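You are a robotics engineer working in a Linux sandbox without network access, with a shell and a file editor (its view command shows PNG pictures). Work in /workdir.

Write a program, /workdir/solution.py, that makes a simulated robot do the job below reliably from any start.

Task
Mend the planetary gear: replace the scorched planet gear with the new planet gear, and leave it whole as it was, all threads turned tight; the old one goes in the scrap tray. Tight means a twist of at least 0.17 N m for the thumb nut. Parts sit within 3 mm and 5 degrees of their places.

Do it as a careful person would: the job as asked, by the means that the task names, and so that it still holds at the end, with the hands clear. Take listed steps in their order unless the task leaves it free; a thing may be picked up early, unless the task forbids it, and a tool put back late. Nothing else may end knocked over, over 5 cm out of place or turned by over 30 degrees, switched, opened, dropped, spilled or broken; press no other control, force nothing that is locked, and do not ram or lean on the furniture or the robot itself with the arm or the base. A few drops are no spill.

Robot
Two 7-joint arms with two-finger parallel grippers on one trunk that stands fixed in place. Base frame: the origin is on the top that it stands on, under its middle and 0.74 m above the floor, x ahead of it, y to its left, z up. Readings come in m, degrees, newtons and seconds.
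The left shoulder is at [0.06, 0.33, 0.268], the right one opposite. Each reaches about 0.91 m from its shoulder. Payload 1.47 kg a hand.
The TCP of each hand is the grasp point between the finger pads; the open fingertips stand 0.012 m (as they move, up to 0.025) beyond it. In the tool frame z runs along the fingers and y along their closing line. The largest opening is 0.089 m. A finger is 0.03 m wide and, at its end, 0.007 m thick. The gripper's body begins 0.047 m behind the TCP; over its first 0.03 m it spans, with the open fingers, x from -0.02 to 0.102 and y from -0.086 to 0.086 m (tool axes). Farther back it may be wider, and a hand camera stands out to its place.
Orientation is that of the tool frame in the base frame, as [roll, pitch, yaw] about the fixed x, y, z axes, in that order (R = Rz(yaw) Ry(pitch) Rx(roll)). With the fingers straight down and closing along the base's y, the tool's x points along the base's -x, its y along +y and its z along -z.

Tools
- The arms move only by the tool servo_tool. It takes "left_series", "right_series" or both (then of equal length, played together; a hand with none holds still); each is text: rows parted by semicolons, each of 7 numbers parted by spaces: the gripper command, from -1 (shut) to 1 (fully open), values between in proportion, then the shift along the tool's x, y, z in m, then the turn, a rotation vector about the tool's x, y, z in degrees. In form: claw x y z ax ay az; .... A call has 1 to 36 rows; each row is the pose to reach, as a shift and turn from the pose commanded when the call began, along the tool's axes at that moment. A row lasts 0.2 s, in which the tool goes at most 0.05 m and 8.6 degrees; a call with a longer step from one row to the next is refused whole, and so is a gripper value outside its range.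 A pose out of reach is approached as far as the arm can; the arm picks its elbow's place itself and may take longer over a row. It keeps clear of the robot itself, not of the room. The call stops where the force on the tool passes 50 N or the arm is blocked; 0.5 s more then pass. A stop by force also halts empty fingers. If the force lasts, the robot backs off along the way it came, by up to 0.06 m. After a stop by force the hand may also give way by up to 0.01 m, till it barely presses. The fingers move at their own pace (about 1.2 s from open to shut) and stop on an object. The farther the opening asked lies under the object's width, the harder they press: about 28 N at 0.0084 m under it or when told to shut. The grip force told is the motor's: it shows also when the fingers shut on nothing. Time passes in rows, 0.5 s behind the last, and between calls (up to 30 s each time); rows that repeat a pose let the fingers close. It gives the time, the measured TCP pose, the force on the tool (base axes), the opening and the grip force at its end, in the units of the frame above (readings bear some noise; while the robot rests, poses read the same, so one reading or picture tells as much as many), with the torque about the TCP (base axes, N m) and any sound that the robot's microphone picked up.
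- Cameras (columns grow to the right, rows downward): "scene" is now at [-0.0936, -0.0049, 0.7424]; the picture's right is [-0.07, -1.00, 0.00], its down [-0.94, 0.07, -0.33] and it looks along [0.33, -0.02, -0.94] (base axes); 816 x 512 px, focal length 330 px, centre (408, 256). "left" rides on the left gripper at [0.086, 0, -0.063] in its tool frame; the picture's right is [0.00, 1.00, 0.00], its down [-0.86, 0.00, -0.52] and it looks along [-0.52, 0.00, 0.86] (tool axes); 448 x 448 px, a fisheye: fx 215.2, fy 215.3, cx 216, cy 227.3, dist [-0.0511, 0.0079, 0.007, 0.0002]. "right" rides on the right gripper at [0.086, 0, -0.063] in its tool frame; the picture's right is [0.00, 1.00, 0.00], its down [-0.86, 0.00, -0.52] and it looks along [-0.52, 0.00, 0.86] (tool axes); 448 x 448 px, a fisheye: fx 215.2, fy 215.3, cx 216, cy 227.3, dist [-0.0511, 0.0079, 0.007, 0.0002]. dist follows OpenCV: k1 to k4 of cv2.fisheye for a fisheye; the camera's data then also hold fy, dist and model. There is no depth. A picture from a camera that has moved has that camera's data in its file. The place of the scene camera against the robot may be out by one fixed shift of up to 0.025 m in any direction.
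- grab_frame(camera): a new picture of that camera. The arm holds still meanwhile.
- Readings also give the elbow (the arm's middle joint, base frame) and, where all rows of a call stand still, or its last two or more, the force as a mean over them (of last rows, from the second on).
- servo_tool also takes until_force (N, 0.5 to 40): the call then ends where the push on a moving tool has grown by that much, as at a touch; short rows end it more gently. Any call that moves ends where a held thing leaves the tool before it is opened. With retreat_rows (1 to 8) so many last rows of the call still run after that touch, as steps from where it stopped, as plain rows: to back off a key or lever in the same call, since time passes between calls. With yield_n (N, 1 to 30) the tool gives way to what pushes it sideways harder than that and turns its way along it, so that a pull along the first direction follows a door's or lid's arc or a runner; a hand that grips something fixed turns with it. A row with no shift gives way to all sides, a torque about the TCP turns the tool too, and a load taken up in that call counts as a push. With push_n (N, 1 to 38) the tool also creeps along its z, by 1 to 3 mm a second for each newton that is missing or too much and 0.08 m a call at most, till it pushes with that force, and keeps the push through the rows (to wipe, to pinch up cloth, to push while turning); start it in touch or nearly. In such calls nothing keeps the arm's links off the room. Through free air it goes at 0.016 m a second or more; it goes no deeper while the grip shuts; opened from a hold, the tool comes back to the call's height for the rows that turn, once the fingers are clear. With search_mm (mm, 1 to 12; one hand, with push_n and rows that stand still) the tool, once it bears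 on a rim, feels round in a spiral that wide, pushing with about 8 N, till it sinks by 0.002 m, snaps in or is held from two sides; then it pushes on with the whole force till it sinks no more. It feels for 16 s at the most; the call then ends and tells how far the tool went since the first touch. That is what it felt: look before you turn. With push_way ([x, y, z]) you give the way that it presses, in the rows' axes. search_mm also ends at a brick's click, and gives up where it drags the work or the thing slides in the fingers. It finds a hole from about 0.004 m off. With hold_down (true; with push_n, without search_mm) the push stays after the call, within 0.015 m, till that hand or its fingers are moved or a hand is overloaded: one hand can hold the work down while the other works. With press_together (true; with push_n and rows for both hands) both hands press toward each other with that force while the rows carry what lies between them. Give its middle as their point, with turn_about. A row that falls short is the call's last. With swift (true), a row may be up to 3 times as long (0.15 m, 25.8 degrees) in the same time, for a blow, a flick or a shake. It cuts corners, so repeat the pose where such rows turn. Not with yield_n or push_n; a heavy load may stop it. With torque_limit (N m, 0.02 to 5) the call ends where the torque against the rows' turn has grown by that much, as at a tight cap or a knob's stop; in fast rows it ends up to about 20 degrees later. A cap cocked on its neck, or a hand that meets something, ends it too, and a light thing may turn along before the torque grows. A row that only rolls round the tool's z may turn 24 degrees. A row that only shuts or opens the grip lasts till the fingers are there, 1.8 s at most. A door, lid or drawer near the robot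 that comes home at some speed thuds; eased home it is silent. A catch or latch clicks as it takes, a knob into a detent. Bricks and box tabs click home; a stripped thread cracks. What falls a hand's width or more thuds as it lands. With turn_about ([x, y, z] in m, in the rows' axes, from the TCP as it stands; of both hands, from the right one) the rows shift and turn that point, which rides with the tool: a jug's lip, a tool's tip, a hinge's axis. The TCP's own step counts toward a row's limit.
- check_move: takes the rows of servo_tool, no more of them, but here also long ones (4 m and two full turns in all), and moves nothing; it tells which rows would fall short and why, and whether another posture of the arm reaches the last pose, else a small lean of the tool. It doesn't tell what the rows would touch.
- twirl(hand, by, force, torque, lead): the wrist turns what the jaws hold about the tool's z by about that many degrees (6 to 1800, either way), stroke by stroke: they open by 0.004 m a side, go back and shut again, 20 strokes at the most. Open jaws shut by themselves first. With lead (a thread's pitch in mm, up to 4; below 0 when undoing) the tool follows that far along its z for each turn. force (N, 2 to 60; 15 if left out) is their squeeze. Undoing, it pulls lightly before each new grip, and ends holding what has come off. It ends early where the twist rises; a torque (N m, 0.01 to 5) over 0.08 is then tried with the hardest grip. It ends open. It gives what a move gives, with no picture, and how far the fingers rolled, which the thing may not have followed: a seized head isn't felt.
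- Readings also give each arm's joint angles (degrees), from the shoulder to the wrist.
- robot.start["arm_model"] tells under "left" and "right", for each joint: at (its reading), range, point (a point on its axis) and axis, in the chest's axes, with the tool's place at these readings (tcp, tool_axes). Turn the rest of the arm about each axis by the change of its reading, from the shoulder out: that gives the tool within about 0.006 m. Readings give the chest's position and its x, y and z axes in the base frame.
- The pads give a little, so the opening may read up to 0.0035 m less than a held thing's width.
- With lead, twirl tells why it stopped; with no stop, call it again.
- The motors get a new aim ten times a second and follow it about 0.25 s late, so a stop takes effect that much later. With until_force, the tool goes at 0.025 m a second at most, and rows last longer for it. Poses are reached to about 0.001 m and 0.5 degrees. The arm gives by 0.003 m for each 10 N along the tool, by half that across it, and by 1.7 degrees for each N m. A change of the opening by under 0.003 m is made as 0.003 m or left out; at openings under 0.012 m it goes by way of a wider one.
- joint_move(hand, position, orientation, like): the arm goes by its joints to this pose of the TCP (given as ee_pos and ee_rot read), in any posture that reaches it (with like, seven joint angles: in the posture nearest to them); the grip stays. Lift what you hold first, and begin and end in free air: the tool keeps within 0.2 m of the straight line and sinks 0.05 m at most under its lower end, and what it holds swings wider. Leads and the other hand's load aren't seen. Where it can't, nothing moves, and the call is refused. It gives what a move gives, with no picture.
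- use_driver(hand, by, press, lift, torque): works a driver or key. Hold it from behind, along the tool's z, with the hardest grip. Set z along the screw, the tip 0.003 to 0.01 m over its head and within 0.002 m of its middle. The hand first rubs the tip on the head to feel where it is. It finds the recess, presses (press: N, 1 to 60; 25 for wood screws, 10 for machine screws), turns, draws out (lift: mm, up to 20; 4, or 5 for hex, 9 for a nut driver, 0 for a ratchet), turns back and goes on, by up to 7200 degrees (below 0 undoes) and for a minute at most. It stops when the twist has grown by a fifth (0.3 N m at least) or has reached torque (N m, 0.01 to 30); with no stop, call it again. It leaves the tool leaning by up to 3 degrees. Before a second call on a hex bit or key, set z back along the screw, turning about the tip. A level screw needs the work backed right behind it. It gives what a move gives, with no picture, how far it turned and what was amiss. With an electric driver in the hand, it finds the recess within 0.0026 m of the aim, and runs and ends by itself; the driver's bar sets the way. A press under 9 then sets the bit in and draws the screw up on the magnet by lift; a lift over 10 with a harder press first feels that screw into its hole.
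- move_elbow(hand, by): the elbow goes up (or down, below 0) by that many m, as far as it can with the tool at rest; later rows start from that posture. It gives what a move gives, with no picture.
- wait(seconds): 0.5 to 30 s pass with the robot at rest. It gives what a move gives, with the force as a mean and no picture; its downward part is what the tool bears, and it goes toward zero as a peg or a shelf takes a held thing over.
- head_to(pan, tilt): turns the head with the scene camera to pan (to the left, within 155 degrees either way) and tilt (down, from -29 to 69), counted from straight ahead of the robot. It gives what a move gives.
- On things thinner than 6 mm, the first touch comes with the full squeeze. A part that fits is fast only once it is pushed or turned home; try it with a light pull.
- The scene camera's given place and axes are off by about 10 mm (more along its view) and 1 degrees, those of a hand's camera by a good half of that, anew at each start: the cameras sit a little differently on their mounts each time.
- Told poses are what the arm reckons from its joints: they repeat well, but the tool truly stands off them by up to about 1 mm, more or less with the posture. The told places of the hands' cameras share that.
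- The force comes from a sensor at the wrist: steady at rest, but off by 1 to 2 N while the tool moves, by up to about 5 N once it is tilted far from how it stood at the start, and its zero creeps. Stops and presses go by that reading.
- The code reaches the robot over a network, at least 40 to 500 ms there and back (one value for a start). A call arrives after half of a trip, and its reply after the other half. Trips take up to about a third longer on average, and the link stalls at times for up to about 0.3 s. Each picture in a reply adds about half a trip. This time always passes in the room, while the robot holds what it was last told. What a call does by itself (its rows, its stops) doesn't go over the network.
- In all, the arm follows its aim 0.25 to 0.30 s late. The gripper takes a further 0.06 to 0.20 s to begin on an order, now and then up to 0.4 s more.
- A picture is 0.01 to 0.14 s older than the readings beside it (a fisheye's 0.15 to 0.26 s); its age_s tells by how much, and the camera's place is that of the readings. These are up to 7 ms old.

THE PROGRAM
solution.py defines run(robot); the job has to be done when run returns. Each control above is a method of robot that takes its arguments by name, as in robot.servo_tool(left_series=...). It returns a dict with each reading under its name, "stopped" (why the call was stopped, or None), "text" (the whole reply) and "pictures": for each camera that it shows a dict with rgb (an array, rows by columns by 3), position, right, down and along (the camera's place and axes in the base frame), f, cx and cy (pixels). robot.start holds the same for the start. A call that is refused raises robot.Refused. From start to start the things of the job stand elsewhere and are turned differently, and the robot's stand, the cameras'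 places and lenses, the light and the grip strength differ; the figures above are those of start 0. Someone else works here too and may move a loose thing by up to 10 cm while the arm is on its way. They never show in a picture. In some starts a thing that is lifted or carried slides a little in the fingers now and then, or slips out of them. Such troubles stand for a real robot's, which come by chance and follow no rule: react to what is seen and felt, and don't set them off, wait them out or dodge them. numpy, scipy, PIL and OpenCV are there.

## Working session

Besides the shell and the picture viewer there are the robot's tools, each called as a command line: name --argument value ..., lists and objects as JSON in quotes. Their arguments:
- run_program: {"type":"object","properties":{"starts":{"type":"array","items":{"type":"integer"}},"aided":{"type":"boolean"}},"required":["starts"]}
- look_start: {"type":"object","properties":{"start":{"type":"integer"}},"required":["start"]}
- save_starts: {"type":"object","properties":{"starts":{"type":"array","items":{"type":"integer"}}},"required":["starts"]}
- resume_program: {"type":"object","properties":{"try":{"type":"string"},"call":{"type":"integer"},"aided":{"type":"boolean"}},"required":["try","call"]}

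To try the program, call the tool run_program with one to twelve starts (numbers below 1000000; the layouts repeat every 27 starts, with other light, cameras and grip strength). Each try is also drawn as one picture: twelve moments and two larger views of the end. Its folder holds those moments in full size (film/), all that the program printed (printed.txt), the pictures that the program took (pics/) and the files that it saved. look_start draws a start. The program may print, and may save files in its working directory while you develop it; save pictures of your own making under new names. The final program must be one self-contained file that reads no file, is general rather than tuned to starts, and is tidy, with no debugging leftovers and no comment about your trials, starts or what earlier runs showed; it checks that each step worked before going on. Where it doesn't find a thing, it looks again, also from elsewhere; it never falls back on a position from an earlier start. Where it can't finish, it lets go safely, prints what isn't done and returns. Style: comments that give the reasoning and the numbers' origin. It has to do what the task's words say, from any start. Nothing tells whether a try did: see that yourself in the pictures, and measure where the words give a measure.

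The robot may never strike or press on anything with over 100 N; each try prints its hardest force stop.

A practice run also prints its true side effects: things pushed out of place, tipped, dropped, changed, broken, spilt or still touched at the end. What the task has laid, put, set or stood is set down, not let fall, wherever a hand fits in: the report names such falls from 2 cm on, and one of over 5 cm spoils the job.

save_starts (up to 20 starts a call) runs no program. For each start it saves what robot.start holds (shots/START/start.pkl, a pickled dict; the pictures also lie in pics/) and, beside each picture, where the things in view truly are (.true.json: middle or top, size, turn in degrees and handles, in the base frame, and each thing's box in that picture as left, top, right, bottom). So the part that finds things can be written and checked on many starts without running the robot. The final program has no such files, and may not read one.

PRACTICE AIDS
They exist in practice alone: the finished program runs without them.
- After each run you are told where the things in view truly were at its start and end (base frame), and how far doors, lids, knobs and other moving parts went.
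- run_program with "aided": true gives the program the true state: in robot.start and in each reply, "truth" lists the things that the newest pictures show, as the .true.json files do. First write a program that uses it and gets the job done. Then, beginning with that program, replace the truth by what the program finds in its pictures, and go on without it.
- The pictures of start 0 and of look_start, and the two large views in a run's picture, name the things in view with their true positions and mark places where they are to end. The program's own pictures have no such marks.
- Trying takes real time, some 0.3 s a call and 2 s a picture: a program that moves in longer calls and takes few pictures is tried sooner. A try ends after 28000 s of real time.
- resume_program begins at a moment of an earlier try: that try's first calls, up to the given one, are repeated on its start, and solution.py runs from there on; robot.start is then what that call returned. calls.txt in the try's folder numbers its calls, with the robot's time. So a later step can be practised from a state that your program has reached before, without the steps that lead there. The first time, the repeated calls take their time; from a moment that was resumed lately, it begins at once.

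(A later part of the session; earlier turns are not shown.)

```bash
cd /workdir && sed -n 480,935p src/d_job.py
```

```text
        def move_aside(other):
            self.stand_on_mat(other)
            self.pick_up(other)
            self.park()

        gaps = [(length(other.place - part.place) - other.kind.radius - part.kind.radius, other) for other in self.parts
                if other is not self.old and other.place is not None and not other.astray]
        gap, nearest = min(gaps, key=lambda pair: pair[0], default=(np.inf, None))
        if gap < 0.022:
            note('MAKE ROOM', nearest.kind.name, gap)
            self.bench.mark(part.place, part.kind.radius + 0.004, False)
            self.persist(move_aside, nearest)

    def retrieve(self, part):
        """Get hold of a part that has gone astray or is hard to get at."""
        if len(part.balks) > 2:
            self.make_room(part)
        arm, kind = self.arm, part.kind
        middle, axes = self.locate(part)
        note('FALLEN', kind.name, middle, axes[:, 2])
        if length(middle[:2] - self.seat(part)) < 0.012 and middle[2] < kind.seat + kind.height / 2 + 0.006:
            if kind is CARRIER:
                part.turn = azimuth(axes[:, 0])
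            return self.take_off(part)
        self.bench.mark(middle[:2], kind.radius + 0.004, True)
        for at, hold, width in self.grips(part, middle, axes):
            with contextlib.suppress(OutOfReach):
                self.approach([at], width + CLEARANCE)
                break
        else:
            raise OutOfReach(f'the {kind.name} lies where the hand does not get at it')
        note('grip', at, hold.hang, hold.offset, hold.pitch, width)
        part.balks.append((at[3:], width))
        arm.lower(at[2] + 0.008)
        landed = arm.touch(at[2], 3, 0.002)
        if landed > at[2] + 0.006:
            raise Trouble('the hand met something on its way down')
        if arm.reply['stopped']:
            arm.rise(landed + 0.002)
        hold.hang += self.close_on(kind, width, 0.005)[2] - at[2]
        self.hold = hold
        self.pull_free(at[2] + 0.03)
        part.astray, part.balks, part.rounds = False, [], part.rounds + (axes[2, 2] < 0.9)

    # ------------------------------------------------------------ putting down

    def free_spots(self, part):
        """Spots on the mat with room for the part and the fingers, the handiest first."""
        xy, kind = self.bench.xy, part.kind
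        spare = self.room(part) - max(kind.radius, kind.opening / 2 + 0.014)
        # An upright hand needs 0.2 m from the arms' bases and 0.12 m from the mast;
        # with 0.09 m more, the part is still in reach after someone has moved it.
        leeway = np.min([length(xy) - 0.12] + [length(xy - arm.base) - 0.2 for arm in self.arms], 0)
        # What is put down aslant may topple, and the hand then needs room all round to right it.
        plenty = 0.022 + 0.0006 * abs(self.hold.pitch) + 0.03 * (kind is NUT and part.rounds > 0)
        cost = length(xy - self.seat(part)) - 3 * np.minimum(spare, plenty) - np.minimum(leeway, 0.09)
        # The hand's body sweeps 0.14 m round the TCP, from 0.08 m up.
        cost += ndimage.gaussian_filter(1. * (self.bench.leaflet > 0.08), 0.07 / Bench.STEP)
        cost[(spare < 0.006) | (leeway < 0) | (xy[..., 0] < 0.05)] = np.inf
        while np.isfinite(cost.min()):
            spot = xy.reshape(-1, 2)[cost.argmin()]
            cost[length(xy - spot) < 0.025] = np.inf
            yield spot

    def set_down(self, at):
        """Lower the part until it is borne, let go and draw back; returns the pose at which it was let go."""
        arm = self.arm
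        # A part may have slid down by 6 mm in the fingers, and a perched one sits as much too high in them.
        # One that is held aslant may have swung as well.
        arm.lower(at[2] + 0.008 + 0.0004 * abs(self.hold.pitch))
        arm.touch(at[2] - 0.012, 2, 0.002)
        end = arm.pose()
        note('set down', self.hold.part.kind.name, end[2] - at[2], bool(arm.reply['stopped']))
        arm.fingers(arm.read('finger_gap') + 0.016)
        self.hold = None
        arm.lift(end[2] + 0.04)
        return end

    def park(self):
        """Stand the part in the hand on a free spot of the mat."""
        hold, arm = self.hold, self.arm
        part, kind = hold.part, hold.part.kind
        for spot, _ in zip(self.free_spots(part), range(25)):
            poses = self.ranked([hold.tool_pose(spot, 0, yaw) for yaw in arm.yaws(spot)], part, 0.004)
            # What keeps falling back is laid another way round each time, which opens other grips on it.
            first = 3 * max(part.rounds - 2, 0) % max(len(poses), 1)
            try:
                at = self.approach((poses[first:] + poses[:first])[:6])
            except OutOfReach:
                continue
            view, now = arm.look(), arm.pose()
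            view.hide(now[:3] + hold.points() * [1.3, 1.3, 1] @ tool_axes(now).T)
            self.bench.renew(view, spot)
            if self.bench.lookup(self.room(part), spot) > kind.radius + 0.004:
                break
        else:
            raise Trouble(f'there is no room to put the {kind.name} down')
        note('over spot', kind.name, spot, at[3], now[2] - at[2])
        # Should something unseen be in the way, the next try goes elsewhere.
        self.bench.mark(spot, 0.015, False)
        end = self.set_down(at)
        part.place, part.turn = end[:2] + turned(hold.offset, end[3]), end[3] + hold.turn
        # What a steeply pitched hand has put down may lie anyhow, and needs a look from all sides.
        found = self.sight(arm.look(), part, 0.03) if abs(hold.pitch) < 20 else None
        note('parked', found, part.place, part.turn)
        if found is None:
            raise Astray(f'the {kind.name} is not seen to stand where it was put')
        part.place, part.rounds = found[0], 0

    def tray_poses(self, centre, turn):
        """Ways to hold the old planet on the tray's floor, upright if that can be reached.

        Close to an arm's base the hand must lean away from it; the planet then stands on its rim.
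        """
        hold, poses, costs = self.hold, [], []
        base = min((arm.base for arm in self.arms), key=lambda base: length(centre - base))
        play = TRAY_HALF - 0.003 - 0.025 - 0.008  # less the wall, the planet and a margin
        away = turned(centre - base, -turn)
        for share in (0, 1):
            spot = centre + turned(share * play * np.clip(2 * away / length(away), -1, 1), turn)
            for tilt in (0, 12, 24, 34):
                for yaw in np.arange(-88, 89, 22):
                    at = pose(spot, 0, yaw, *(tilt * unit(azimuth(base - centre) - yaw)))
                    at[:3] -= tool_axes(at) @ [hold.offset[0], -hold.offset[1], hold.hang]
                    at[2] += TRAY_FLOOR + 0.025 * math.sin(math.radians(tilt))
                    poses.append(at)
                    costs.append(tilt * 3e-4 + share * 2e-3 + abs(yaw) * 2e-5)
        costs = costs + np.maximum(self.crowding(poses, self.old, OLD.opening) - 0.007, 0)
        return [poses[k] for k in np.argsort(costs)]

    def in_tray(self, view):
        """Whether this view shows the old planet in the tray."""
        tray = find_tray(view, self.bench.tray, 0.13)
        if tray is None:
            return False
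        inside = grid((0, 0), TRAY_HALF[0], 0.002)
        brown = view.masks(tray[0] + turned(inside, tray[1]), TRAY_FLOOR + OLD.waist)['brown']
        area = (brown & (abs(inside) < TRAY_HALF - 0.003).all(-1)).sum() * 0.002 ** 2
        note('in tray', area / (math.pi * OLD.radius ** 2))
        return area > 0.7 * math.pi * OLD.radius ** 2

    def has_fallen_in(self, part):
        """Whether the old planet has slipped into the tray and may stay as it lies.

        One that leans on the rim is laid in anew, unless three tries have not got it out.
        """
        views = self.look_round(part.place)
        if not any(map(self.in_tray, views)):
            return False
        self.falls_in += 1
        lie = self.lie_in(views, part, self.bench.tray)
        note('fallen in', lie)
        # Flat on the floor its middle is 0.016 high, and on the rim 0.024 or more.
        return lie is None or lie[0][2] < 0.021 or self.falls_in > 3

    def scrap(self, part):
        """Lay the old planet in the tray."""
        arm = self.arm
        if part.astray and self.has_fallen_in(part):
            return
        if part.place is None:
            self.take_off(part)
        else:
            self.stand_on_mat(part)
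            self.pick_up(part)
        tray, at = (self.bench.tray, 0), None
        for _ in range(6):
            if at is None:
                at = self.approach(self.tray_poses(*tray))
            view, now = arm.look(), arm.pose()
            view.hide(now[:3] + self.hold.points() * [1.3, 1.3, 1] @ tool_axes(now).T)
            found = find_tray(view, self.bench.tray, 0.13)
            note('tray', tray, found, at, now[2] - at[2])
            if found is None:
                # The search goes high, so the planet waits on the mat meanwhile.
                self.park()
                found = self.search(lambda view: find_tray(view, self.bench.tray, 0.4))
                if found is None:
                    raise Trouble('the scrap tray is not to be seen')
                self.pick_up(part)
            elif length(found[0] - tray[0]) < 0.005 and abs(wrap(found[1] - tray[1], 180)) < 9:
                break
            tray, self.bench.tray, at = found, found[0], None
        else:
            raise Trouble('the scrap tray does not stay in its place')
        part.place = self.set_down(at)[:2]
        arm.lift(TRAVEL)
        if not self.confirm(self.in_tray, part.place):
            raise Astray('the scorched planet is not in the tray')

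    # ------------------------------------------------------------ putting together

    def hover(self, yaws):
        """Hold the part over its seat and see that it has not slid; returns the yaw and the view."""
        hold, kind = self.hold, self.hold.part.kind
        at = self.approach([hold.tool_pose(self.seat(hold.part), kind.seat, yaw) for yaw in yaws])
        view, seen = self.inspect(hold.part, hold.hang)
        note('hover', kind.name, hold.offset, seen, self.arm.pose()[2] - hold.hang)
        # From one camera a slide along the fingers looks like one across them, so the grip is made anew.
        if seen is None or length(seen - hold.offset) > 0.0012:
            raise Trouble(f'the {kind.name} has slid in the fingers')
        hold.offset = seen
        return at[3], view

    def probe(self, yaw, rim, inside, force):
        """Find the hole: set the part down, a little aside each time, until its foot passes below
        `inside`. It is lifted off the rim between tries, as dragging would tilt it in the fingers."""
        arm, hold = self.arm, self.hold
        for aside in PROBES:
            arm.settle(hold.tool_pose(self.seat(hold.part) + aside, rim + 0.003, yaw))
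            foot = arm.touch(hold.hang + inside - 0.004, force, 0.002) - hold.hang
            note('probe', hold.part.kind.name, aside, 'foot', foot, 'F', arm.read('ft_force'))
            if foot < inside:
                return
            if foot > rim + 0.0012:
                # Nothing stands higher than the rim, so the part must reach lower than it did.
                hold.hang += foot - rim
                raise Trouble(f'the {hold.part.kind.name} has shifted in the fingers')
            arm.rise(hold.hang + rim + 0.004, 0.01)
        raise Trouble(f'the {hold.part.kind.name} does not find its place')

    def wiggle_home(self, swings):
        """Lower the part on its pin. Where teeth or studs bear it, rock it until it drops in."""
        arm, hold = self.arm, self.hold
        seat = hold.part.kind.seat
        for swing in (0, *swings):
            if swing:
                turns = swing * np.array([1, 2, 3, 2, 1, 0, -1, -2, -3, -2, -1, 0]) / 3
                arm.play([(SHUT, arm.aim + TURN * by) for by in turns], push_n=3)
            foot = arm.touch(hold.hang + seat - 0.003, 4) - hold.hang
            note('home', hold.part.kind.name, swing, foot - seat, 'F', arm.read('ft_force'))
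            if foot < seat + 0.0015:
                return
        raise Trouble(f'the {hold.part.kind.name} does not go home')

    def hand_over(self):
        """From here on the gear holds the part: after a mishap it must be taken off like any other."""
        self.hold.part.place, self.hold = None, None

    def let_go(self, kind):
        self.arm.fingers(kind.opening)
        self.arm.rise(TRAVEL, 0.02)

    def check_top(self, part, within):
        """Seen aslant, a part that sits too high seems shifted by over half as much."""
        seat = self.seat(part)

        def sits(view):
            top = find_top(view, part.kind, seat, part.kind.seat)
            note('fitted', part.kind.name, None if top is None else top - seat)
            return top is not None and length(top - seat) < within

        if not self.confirm(sits, seat):
            raise Trouble(f'the {part.kind.name} does not sit in its place')

    def turn_in_hand(self, view):
        at, hold = self.arm.pose(), self.hold
        return find_turn(view, hold.part.kind, at[:2] + turned(hold.offset, at[3]), at[2] - hold.hang)

    def fit_planet(self, part):
        arm, tooth = self.arm, 360 / TEETH
        yaw, view = self.hover(self.like_yaws(part.stud, 180))
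        mesh, turn, seen = meshing_turn(view, arm.centre, part.stud), yaw + self.hold.turn, self.turn_in_hand(view)
        note('planet turn', None if seen is None else wrap(seen - turn, tooth))
        # It may have turned as it was gripped, but between the fingers its teeth show only to 2 degrees.
        if seen is not None and abs(wrap(seen - turn, tooth)) > 2.5:
            turn = seen
        # The bronze bush, 0.038 high, is the tight place; the other gears' teeth come 8 mm lower.
        self.probe(yaw + wrap(mesh - turn, tooth), 0.038, 0.033, 3)
        self.wiggle_home((5, 10, 10))
        self.hand_over()
        # Rocking drives the other gears as well, so the planet turns them back to where they stood.
        for _ in range(3):
            off = wrap(meshing_turn(arm.look(), arm.centre, part.stud) - self.mesh, tooth)
            note('train off', off)
            if abs(off) < 2:
                break
            arm.play([(SHUT, arm.aim - TURN * off)] * 2)
        self.let_go(NEW)

    def fit_carrier(self, part):
        arm, hold, stud = self.arm, self.hold, self.nuts[0].stud
        # Its arms are alike, but where the wrist easily allows it each goes back on its own stud.
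        yaw, view = self.hover(sorted(self.like_yaws(stud - hold.turn, 120),
                                      key=lambda yaw: abs(yaw) > 100 or abs(wrap(yaw + hold.turn - stud)) > 60))
        turn = self.turn_in_hand(view)
        note('carrier turn', None if turn is None else wrap(stud - turn, 120))
        if turn is not None:
            yaw += wrap(stud - turn, 120)
        self.probe(yaw, SHAFT_TOP, SHAFT_TOP - 0.006, 3)
        arm.lower(hold.hang + STUD_TOP + 0.003)
        self.wiggle_home((2, 4, 7))
        self.hand_over()
        self.let_go(CARRIER)
        # Turned far enough, it would have come down just as deep beside the studs.
        turn = find_turn(arm.look(), CARRIER, arm.centre, CARRIER.seat)
        note('fitted carrier', None if turn is None else wrap(stud - turn, 120))
        part.turn = stud if turn is None else turn
        if abs(wrap(part.turn - stud, 120)) > 4:
            raise Trouble('the carrier has missed the studs')

    def fit_wheel(self, part):
        """The wheel snaps onto the shaft at about 18 N; at 27 N the pads would slip down it."""
        arm, hang = self.arm, self.hold.hang
        yaw = self.hover([float(np.clip(wrap(-self.hold.turn), -limit, limit)) for limit in (120, 86, 0)])[0]
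        self.probe(yaw, SHAFT_TOP, SHAFT_TOP - 0.003, 4)
        arm.touch(hang + WHEEL.seat - 0.003, 4)
        arm.play([(SHUT, arm.aim)] * 12, push_n=24)
        snapped = 'snap' in arm.reply['text']
        note('wheel', snapped, arm.pose()[2] - hang - WHEEL.seat, arm.read('ft_force'))
        arm.play([(SHUT, arm.aim + UP * GIVE * arm.read('ft_force')[2])] * 2)
        if not snapped and not arm.holds_fast():
            raise Trouble('the hand wheel does not snap on')
        self.hand_over()
        part.turn = 0
        self.let_go(WHEEL)
        self.check_top(part, 0.003)

    def fit_nut(self, part):
        arm, hold = self.arm, self.hold
        self.hover([STROKE / 2])
        self.probe(STROKE / 2, STUD_TOP, STUD_TOP - 0.0017, 3)
        if not arm.can(roll(arm.aim, -STROKE)):
            raise OutOfReach('the wrist has no room to turn the nut')
        self.hand_over()
        # 1 mm too deep is a push of 3 N, which makes the thread catch.
        begin = arm.aim - UP * 0.001
        # The 5.7 mm of thread take 15 strokes; the last ones go slowly, to stop soon at the seat.
        for stroke in range(24):
            path = line(begin, begin - TURN * STROKE, turn=23.9 if stroke < 11 else 10)
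            stopped = arm.play([(SHUT, at) for at in [begin, *path]], **({} if stroke < 11 else {'torque_limit': 0.16}))
            if stroke == 3 and not arm.holds_fast():
                self.hold, part.place = hold, self.seat(part)
                raise Trouble('the thread of a thumb nut does not catch')
            begin = pose(self.seat(part), max(begin[2] - LEAD * STROKE / 360, NUT.seat + hold.hang), STROKE / 2)
            self.wind_back(begin)
            if stopped:
                note('screw', stroke)
                part.twist = self.tighten()
                if part.twist:
                    break
                self.wind_back(begin)
        else:
            raise Trouble('a thumb nut does not come tight')
        self.let_go(NUT)
        self.check_top(part, 0.0015)

    def wind_back(self, begin):
        """Let go of the nut, turn the wrist back and grip anew."""
        arm = self.arm
        back = [arm.aim, *roll(arm.aim, begin[3] - arm.aim[3]), begin]
        arm.play([(NUT.opening, at) for at in back] + [(SHUT, begin)])

    def tighten(self):
        """Turn on in steps of 4 degrees (0.04 N m each) until the twist is safely over 0.17 N m.

        A reading scatters by 0.02 N m and may be off by 0.03. Under a weak grip the pads ride over
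        the nut's facets, so there it is the peak that counts. Returns that twist, or 0 short of it.
        """
        arm, twists, peak = self.arm, [0], 0
        for step in range(30):
            arm.play([(SHUT, arm.aim - TURN * 4)])
            twists.append(float(arm.read('torque')[2]))
            peak = max(peak, np.mean(twists[-2:]))
            if peak > (0.265 if step < 20 else 0.225):
                note('tighten', ' '.join('%.2f' % t for t in twists))
                return peak
        note('tighten FAILED', ' '.join('%.2f' % t for t in twists))
        return 0.0

    def fit(self, part):
        """Put a part into the gear. It is always taken from the mat, where the grip can be measured."""
        self.stand_on_mat(part)
        self.pick_up(part)
        {NEW: self.fit_planet, CARRIER: self.fit_carrier, NUT: self.fit_nut, WHEEL: self.fit_wheel}[part.kind](part)

    # ------------------------------------------------------------ the whole

    def draw_back(self, part):
        """Open the fingers just enough to be free of the part, and go straight up."""
        arm = self.arm
        arm.fingers(min(max(part.kind.opening, arm.read('finger_gap') + 0.008), WIDE))
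        arm.lift(TRAVEL)
        # Yawing a pitched hand would wind the arm up into its joints' ends.
        arm.play([(arm.opening, at) for at in line(arm.aim, pose(arm.aim, *arm.aim[2:4]))])

    def persist(self, step, part):
        """Do a step. After a mishap get clear, and go at it again from wherever the part is by then."""
        mishap, change_arms = None, False
        for attempt in range(1, ATTEMPTS + 1):
            try:
                if mishap and self.hold is None:
                    self.draw_back(part)
                elif mishap:
                    self.park()
                if change_arms:
                    self.bring_in(self.arms[self.arm is self.arms[0]], self.bench.centre)
                    change_arms = False
                elif self.arm.tangled():
                    self.bring_in(self.arm, self.bench.centre)
                if self.arm.centre is None:
                    self.calibrate(self.bench.centre)
                return step(part)
            except (Trouble, self.robot.Refused) as trouble:
                note('MISHAP', part.kind.name, repr(trouble))
                if isinstance(trouble, Astray):
                    if self.hold is not None or part.place is None:
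                        part.place = self.arm.pose()[:2]
                    self.hold, part.astray = None, True
                elif mishap and self.hold is None and part.place is not None:
                    part.astray = True
                # Where one arm fails again and again, the other brings its own posture and camera.
                change_arms |= isinstance(trouble, OutOfReach) or attempt % 6 == 0
                mishap = trouble
        raise mishap

    def work(self):
        """Returns what is left undone."""
        steps = [(f'take off the {part.kind.name}', self.stand_on_mat, part)
                 for part in (self.wheel, *self.nuts, self.carrier)]
        steps += [('scrap the scorched planet', self.scrap, self.old)]
        steps += [(f'fit the {part.kind.name}', self.fit, part)
                  for part in (self.new, self.carrier, *self.nuts, self.wheel)]
        try:
            self.survey()
            while steps:
                self.persist(*steps[0][1:])
                steps.pop(0)
        except Exception as trouble:  # whatever it is, the hand must still let go safely
            note('GIVE UP', repr(trouble), traceback.format_exc()[-150:])
            print('Giving up:', trouble)
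        return [text for text, _, _ in steps]

    def leave(self):
        """Put down what may still be in the hand, and take the arm away."""
        arm = self.arm
        with contextlib.suppress(Trouble, self.robot.Refused):
            if self.hold is not None:
                for _ in range(4):
                    arm.touch(arm.aim[2] - 0.04, 3)
                    if arm.reply['stopped']:
                        break
        with contextlib.suppress(Trouble, self.robot.Refused):
            arm.fingers(min(arm.read('finger_gap') + 0.012, WIDE))
            arm.stand_by()


def run(robot):
    job = Job(robot)
    undone = job.work()
    if job.arm is not None:
        job.leave()
    if undone:
        print('Not done:', ', '.join(undone))
    else:
        print('The planetary gear is mended. Thumb nuts:', ', '.join(f'{nut.twist:.2f} N m' for nut in job.nuts))
```

```bash
cd /workdir && ls runs/051_start124/pics | head -60 | tr '\n' ' '; echo; ls runs/051_start124/pics | wc -l; cat src/c_arm.py
```

```text
000_left.json 000_left.png 000_right.json 000_right.png 000_scene.json 000_scene.png 009_scene.json 009_scene.png 014_left.json 014_left.png 019_left.json 019_left.png 024_left.json 024_left.png 028_left.json 028_left.png 033_left.json 033_left.png 038_left.json 038_left.png 043_left.json 043_left.png 047_left.json 047_left.png 052_left.json 052_left.png 057_left.json 057_left.png 061_left.json 061_left.png 075_left.json 075_left.png 087_left.json 087_left.png 092_left.json 092_left.png 096_left.json 096_left.png 109_left.json 109_left.png 122_left.json 122_left.png 127_left.json 127_left.png 131_left.json 131_left.png 146_left.json 146_left.png 153_left.json 153_left.png 164_left.json 164_left.png 197_left.json 197_left.png 204_left.json 204_left.png 212_left.json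 212_left.png 244_left.json 244_left.png 
184
# ---------------------------------------------------------------------------------- moving

def line(start, goal, step=0.04, turn=8.0):
    """Poses from start to goal, within the servo's 0.05 m and 8.6 degrees a row."""
    way = goal - start
    count = max(1, math.ceil(length(way[:3]) / step), math.ceil(length(way[3:]) / turn))
    return [start + way * k / count for k in range(1, count + 1)]


def apart(a, b):
    """Whether two poses differ by far more than the servo's own 1 mm and 0.5 degrees."""
    return length(a[:3] - b[:3]) > 0.005 or length(a[3:] - b[3:]) > 3


def through(stops, step=0.04):
    return [at for a, b in zip(stops, stops[1:]) if not np.allclose(a, b) for at in line(a, b, step)]


def roll(start, by):
    """Poses of a pure roll, which may go 24 degrees a row."""
    return line(start, start + TURN * by, turn=23.9)


class Arm:
    """One arm. Rows count from the pose last commanded, so that pose is kept in `aim`."""

    def __init__(self, robot, hand):
        self.robot, self.hand = robot, hand
        self.side = 1 if hand == 'left' else -1
        self.base = UPRIGHTS[1 + self.side]
        self.reply = robot.start
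        self.opening = WIDE
        self.mount, self.mat, self.centre = np.zeros(6), None, None
        self.aim, self.samples = self.pose(), 1
        self.lens = (robot.start['pictures'][hand]['position'] - self.aim[:3]) @ tool_axes(self.aim)

    def read(self, name):
        return np.array(self.reply[f'{self.hand}_{name}'], float)

    def pose(self):
        place = self.read('ee_pos')
        axes = Rotation.from_euler('xyz', self.read('ee_rot'), degrees=True).as_matrix()
        yaw, pitch, lean = Rotation.from_matrix(FINGERS_DOWN @ axes).as_euler('ZYX', degrees=True) * [-1, 1, 1]
        # The wrist joint tells in which full turn the yaw lies.
        about = azimuth(place[:2] - self.base) + self.side * self.read('joint angles')[6]
        return np.array([*place, about + wrap(yaw - about), pitch, lean])

    def series(self, rows):
        axes, texts, turn = tool_axes(self.aim), [], np.zeros(3)
        for opening, at in rows:
            short = Rotation.from_matrix(axes.T @ tool_axes(at)).as_rotvec(degrees=True)
            # Past half a turn the shortest rotation flips over, which would read as a swing right round.
            turn = short * (1 - 360 / length(short)) if length(short - turn) > 180 else short
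            numbers = (2 * opening / WIDE - 1, *((at[:3] - self.aim[:3]) @ axes), *turn)
            texts.append(' '.join(f'{n:.5f}' for n in numbers))
        return {f'{self.hand}_series': '; '.join(texts)}

    def play(self, rows, **options):
        """Run (opening, pose) rows; returns why they were stopped, if they were."""
        self.reply = self.robot.servo_tool(**self.series(rows), **options)
        self.opening, goal = rows[-1]
        stopped, at, force = self.reply['stopped'], self.pose(), self.read('ft_force')
        if 'push_n' in options:
            # A push leaves the aim below the tool by the arm's give.
            self.aim = goal + UP * (at[2] - GIVE * force[2] - goal[2])
        elif stopped and options:
            # A touch leaves the aim on the rows' line, as far along as the tool got.
            self.aim = np.where(abs(goal - self.aim) > 1e-5, at, goal)
        elif stopped or apart(at, goal):
            self.aim, self.samples = at, 1
        else:
            self.aim = goal.copy()
            # Friction leaves each pose up to 0.6 mm off its aim, to either side, so the
            # unloaded poses' running mean is the best guess of what the servo is aiming at.
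            if length(force) < 1.5:
                self.samples = min(self.samples + 1, 8)
                self.aim += (at - goal) / self.samples
        self.check_grip()
        return stopped

    def check_grip(self):
        """Fingers are only ever shut on a part, and the narrowest is 0.0227 wide."""
        if self.opening == SHUT and (self.read('finger_gap') < 0.016 or 'left the tool' in str(self.reply['stopped'])):
            raise Astray('the fingers are empty')

    def follow(self, path, opening=None):
        """Go through free air; a move may fall short without a word, so its end is checked."""
        opening = self.opening if opening is None else opening
        for first in range(0, len(path), 20):
            rows = [(opening, at) for at in path[first:first + 20]]
            if stopped := self.play(rows):
                raise Trouble(stopped)
            if apart(self.pose(), rows[-1][1]):
                raise OutOfReach('the arm fell short of its aim')

    def go(self, goal, step=0.04, opening=None):
        self.follow(line(self.aim, goal, step), opening)

    def rise(self, z, step=0.04):
        self.go(self.aim + UP * (z - self.aim[2]), step)

    def lift(self, z):
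        """Take the empty hand up to z. Under a shoulder it edges away from there, towards the open middle."""
        for _ in range(8):
            with contextlib.suppress(OutOfReach):
                return self.rise(max(z, self.aim[2]), 0.03)
            note('EDGE', self.aim)
            xy = self.aim[:2]
            aside = xy + 0.012 * (unit(azimuth(MIDDLE - xy)) + unit(azimuth(min(xy - UPRIGHTS, key=length))))
            self.play([(self.opening, pose(aside, *self.aim[2:]))], until_force=5)

    def fingers(self, opening):
        self.play([(opening, self.aim)])
        return float(self.read('finger_gap'))

    def touch(self, z, force, step=0.003):
        """Go straight down or up until `force` is against it, to z at most; returns the height reached."""
        path = line(self.aim, self.aim + UP * (z - self.aim[2]), step)
        if not self.play([(self.opening, at) for at in path], until_force=force) and apart(self.pose(), path[-1]):
            raise OutOfReach('the arm fell short of its aim')
        return self.pose()[2]

    def lower(self, z):
        """Go straight down through what should be free air, ready to stop at a touch."""
        if self.aim[2] > z and self.touch(z, 5, 0.005) > z + 0.002:
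            raise Trouble('the hand met something on its way down')

    def holds_fast(self):
        """Try what is in the fingers with a light pull. The pads take up some 3 mm before it is felt."""
        aim = self.aim.copy()
        for lift in (0.002, 0.0035, 0.005, 0.0065, 0.008):
            self.play([(SHUT, aim + UP * lift)] * 3)
            if self.read('ft_force')[2] < -4.5:
                note('fast at', lift, self.read('ft_force')[2])
                self.play([(SHUT, aim)])
                return True
        return False

    def settle(self, goal):
        """Come down onto goal to 0.25 mm. Friction swallows small moves, but its error repeats."""
        aim = goal.copy()
        for _ in range(4):
            self.follow(line(self.aim, aim + UP * 0.008, 0.02) + line(aim + UP * 0.008, aim, 0.004) + [aim])
            miss = goal[:2] - self.pose()[:2]
            if length(miss) < 0.00025:
                break
            aim = self.aim.copy()
            aim[:2] += 0.8 * miss

    def verdict(self, path, opening):
        rows = [(opening, at) for at in path[::-(len(path) // 36 + 1)][::-1]]
        return self.robot.check_move(**self.series(rows))['text']

    def can(self, path):
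        return 'every row is in reach' in self.verdict(path, self.opening)

    def route(self, goal, opening, floor, step):
        """A way that keeps above floor(poses) and ends over goal, from where goal can be reached.

        Near the robot's own body the tool may have to turn last, first, or up over the gear.
        Rather than climb over the leaflet's corner, it bends its way towards the robot.
        """
        start, hub, ways = self.aim, [*self.centre, TRAVEL], []
        for via in ([], [np.r_[goal[:3], start[3:]]], [np.r_[start[:3], goal[3:]]],
                    [np.r_[hub, start[3:]], np.r_[hub, goal[3:]]], [(start + goal) / 2 - [0.06, 0, 0, 0, 0, 0]]):
            across = np.array([start, *through([start, *via, goal], step)])
            across[:, 2] = np.maximum(across[:, 2], ndimage.maximum_filter1d(floor(across), 3))
            ways.append(across)
        for across in sorted(ways, key=lambda across: round(max(across[:, 2].max(), TRAVEL + 0.02), 2)):
            path = through([start, *across])
            verdict = self.verdict(path + line(across[-1], goal), opening)
            if 'every row is in reach' in verdict:
                return path
            if 'no clear posture' in verdict:
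                break
        return None

    def yaws(self, xy, step=22.5):
        """The yaws that the wrist allows there: 165 degrees to either side of the arm's heading."""
        heading = azimuth(xy[:2] - self.base)
        return [yaw for yaw in np.arange(-270, 271, step) if abs(yaw - heading) < 161]

    def swing(self, goal):
        """Go by the joints, high above the bench, into the plain elbow-up posture."""
        heading = azimuth(goal[:2] - self.base)
        # The robot's search for a way is a matter of chance, so a refusal is not final.
        for _ in range(4):
            with contextlib.suppress(self.robot.Refused):
                self.reply = self.robot.joint_move(
                    hand=self.hand, position=goal[:3].tolist(), orientation=[180, 0, float(wrap(goal[3]))],
                    like=[-self.side * heading, -25, 0, 115, 0, 80, self.side * (goal[3] - heading)])
                if length(self.pose()[:3] - goal[:3]) < 0.01:
                    self.aim, self.samples = goal.copy(), 4
                    return
                if self.reply['stopped']:
                    break
        self.aim = self.pose()
        raise Trouble(f'the {self.hand} arm did not swing round')

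    def tangled(self):
        """An awkward reach lets the elbow sink from its usual 0.5, or flips the wrist; joints then meet their ends."""
        twist, bend = self.read('joint angles')[4:6]
        return self.read('elbow')[2] < 0.4 or abs(twist) > 90 or bend < 0

    def lift_clear(self):
        """Joint moves may sink by 0.05 m, and even then the fingers must pass over the leaflet."""
        if self.aim[2] < LEAFLET_TOP + 0.085:
            self.lift(LEAFLET_TOP + 0.105)

    def stand_by(self):
        """Out to the arm's own side, clear of the bench and of the scene camera's view."""
        self.lift_clear()
        # The arm sweeps round its base. Stretched, it could meet a wall behind the bench, so it is drawn in first.
        out = self.aim[:2] - self.base
        if (length(out) if self.side * out[1] < 0 else out[0]) > 0.45:
            with contextlib.suppress(Trouble):
                self.swing(pose(self.base + 0.35 * unit(-45 * self.side), 0.38, 0))
        self.swing(pose(self.base + 0.58 * unit(75 * self.side), 0.38, -75 * self.side))

    def look(self):
        """A picture at rest: it is up to 0.26 s old, and the arm creeps for 0.5 s after a move."""
        self.reply = self.robot.wait(seconds=0.6)
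        self.check_grip()
        at, half = self.pose(), self.read('finger_gap') / 2
        picture = self.robot.grab_frame(camera=self.hand)['pictures'][self.hand]
        # The told camera place and the told tool pose disagree by 1 mm; it is the tool that is moved.
        view = View(dict(picture, position=at[:3] + tool_axes(at) @ self.lens), self.mount, self.mat)
        for side in (-1, 1):
            finger = [(x, side * y, z) for x in (-0.02, 0.02) for z, spread in ((0.027, 0.012), (-0.04, 0.05))
                      for y in (half - 0.002, half + spread)]
            view.hide(at[:3] + np.array(finger) @ tool_axes(at).T)
        view.clear[310:] = False  # rows that the gripper's knuckles and body fill
        return view


class Bench:
    """Where the mat is free, on a grid of 4 mm, and where the gear, the tray and the leaflet stand."""
    STEP = 0.004

    def __init__(self, centre, tray, views, scene, shift):
        self.centre, self.tray = centre, tray
        self.xy = grid(centre, 0.48, self.STEP)
        self.free = np.zeros(self.xy.shape[:2], bool)
        for view in views:
            self.add(view)
        # The gear's square plate is turned so that the least mat shows where it would be.
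        squares = [abs(turned(self.xy - centre, -turn)).max(-1) - PLATE_HALF for turn in range(90)]
        turn = np.argmin([(0.008 - square[self.free]).clip(0).sum() for square in squares])
        self.corners = centre + math.sqrt(2) * PLATE_HALF * unit(turn + np.arange(45, 360, 90))
        self.off_plate = squares[turn]
        self.add(scene, shift)
        self.leaflet = self.fit_leaflet()

    def fit_leaflet(self):
        """The heights of the leaflet's stand: a wedge with sheer ends, and open ground before and beside its foot."""
        def across(xy, turn):
            return xy @ unit(turn), abs(xy @ unit(turn + 90)) - LEAFLET_HALF

        ground, patch = self.free | (self.off_plate < self.STEP), grid((0, 0), 0.26, self.STEP)
        # The front and the two ends score 1 each, so any other corner of the mat stays at 2.
        best, heights = 2.1, np.zeros(ground.shape)
        for turn in range(0, 360, 3):
            depth, aside = across(patch, turn)
            front, under = (aside < 0) & (abs(depth + 0.01) < 0.01), (aside < 0) & (abs(depth - 0.05) < 0.05)
            ends = (abs(aside - 0.025) < 0.025) & (abs(depth - 0.015) < 0.015)
            score = correlate(ground, front / front.sum() + 2 * ends / ends.sum() - 12 * under / under.sum())
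            if score.max() > best:
                best = score.max()
                depth, aside = across(self.xy - self.xy.reshape(-1, 2)[score.argmax()], turn)
                # The fit is good to some 5 mm at the foot and 20 mm at the ends; the stand is 0.2 deep.
                heights = (LEAFLET_SLOPE * (depth + 0.005)).clip(0, LEAFLET_TOP) * (aside < 0.02) * (depth < 0.22)
        note('margin', 'leaflet', best)
        return heights

    def add(self, view, shift=0.0):
        """Things can hide mat from a camera but never feign it, so mat seen once is free."""
        self.free |= ndimage.binary_opening(view.masks(self.xy + shift, 0)['mat'])

    def renew(self, view, near):
        """Take over what a fresh picture shows near the hand."""
        masks = view.masks(self.xy, 0)
        fresh = masks['seen'] & (length(self.xy - near) < 0.11)
        self.free[fresh] = ~ndimage.binary_opening(~masks['mat'])[fresh]

    def mark(self, xy, radius, free):
        self.free[(length(self.xy - xy) < radius) & (self.off_plate > 0)] = free

    def lookup(self, values, xy):
        cells = np.round((xy[..., :2] - self.xy[0, 0]) / self.STEP).astype(int).clip(0, len(values) - 1)
        return values[cells[..., 0], cells[..., 1]]

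    def by_tray(self):
        return (length(self.xy - self.tray) < length(TRAY_HALF) + 0.015) & (self.off_plate > 0)

    def unknown(self):
        """How far each place lies inside something that is neither mat nor tray nor gear."""
        return self.STEP * ndimage.distance_transform_edt(~(self.free | self.by_tray() | (self.off_plate < 0.015)))

    def heights(self, posts=()):
        """How high things may stand, given (place, radius, top) posts for those that are known.

        What is unknown may be a little higher than it is wide, so it rises by 1.4 for each 1 from its edge.
        """
        height = np.where(self.free, 0, (1.4 * self.unknown()).clip(PLATE_TOP))
        # The leaflet marks the bench's back, where a wall stands; past the opposite edge there is only air.
        ahead = self.xy[..., 0] > self.centre[0]
        if self.leaflet[~ahead].sum() > self.leaflet[ahead].sum():
            height[ahead & ~np.logical_or.accumulate(self.free[::-1])[::-1]] = PLATE_TOP
        else:
            height[-1] = 1
        height[self.by_tray() & ~self.free] = TRAY_RIM
        for place, radius, top in [(self.centre, RING_RADIUS, RING_TOP), *posts]:
            height[(length(self.xy - place) < radius) & (height < top)] = top
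        return np.maximum(height, self.leaflet)

    def clashes(self, poses, points, heights):
        """For each pose, how deep the tool's points would lie in things at the most."""
        points = np.array([at[:3] + points @ tool_axes(at).T for at in poses])
        there = self.lookup(heights, points)
        return np.where(there > 0, there - points[..., 2], -1).max(1)

    def sweeps(self, poses, base):
        """For each pose, how deep the forearm may lie in the leaflet.

        Reaching far, it runs level from the wrist towards the arm's base. By the arm's model the wrist is
        0.25 behind the TCP and up to 0.08 aside, and the forearm is some 0.06 in radius.
        """
        wrists = np.array([at[:3] - 0.25 * tool_axes(at)[:, 2] for at in poses])
        along = wrists[:, None, :2] + np.linspace(0.1, 0.6, 6)[:, None] * (base - wrists[:, None, :2])
        return self.lookup(ndimage.maximum_filter(self.leaflet, 41), along).max(1) - (wrists[:, 2] - 0.06)


def fingertip(opening):
    """How far the tips stand beyond the TCP: they swing on an arc, from 0.025 nearly shut to 0.012 wide open."""
    return 0.025 - 0.013 * ((opening - 0.008) / (WIDE - 0.008)) ** 2


def hand_points(opening):
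    """The outside of the fingers and of the gripper's body, in the tool's frame."""
    tip = fingertip(opening)
    fingers = [(x, side * (opening / 2 + out), z) for x in (-0.015, 0, 0.015) for side in (-1, 1)
               for out, z in ((0.001, tip), (0.008, tip), (0.022, 0.01), (0.035, -0.005))]
    # The body's profile, from the wrist over its back and face to the camera's housing.
    profile = np.array([(-0.06, -0.25), (-0.055, -0.125), (-0.025, -0.065), (-0.025, -0.047), (0.11, -0.047),
                        (0.125, -0.095)])
    body = [(x, y, z) for a, b in zip(profile, profile[1:]) for y in np.linspace(-0.09, 0.09, 13)
            for x, z in np.linspace(a, b, 1 + math.ceil(length(b - a) / 0.015))]
    return np.array(fingers + body)
```

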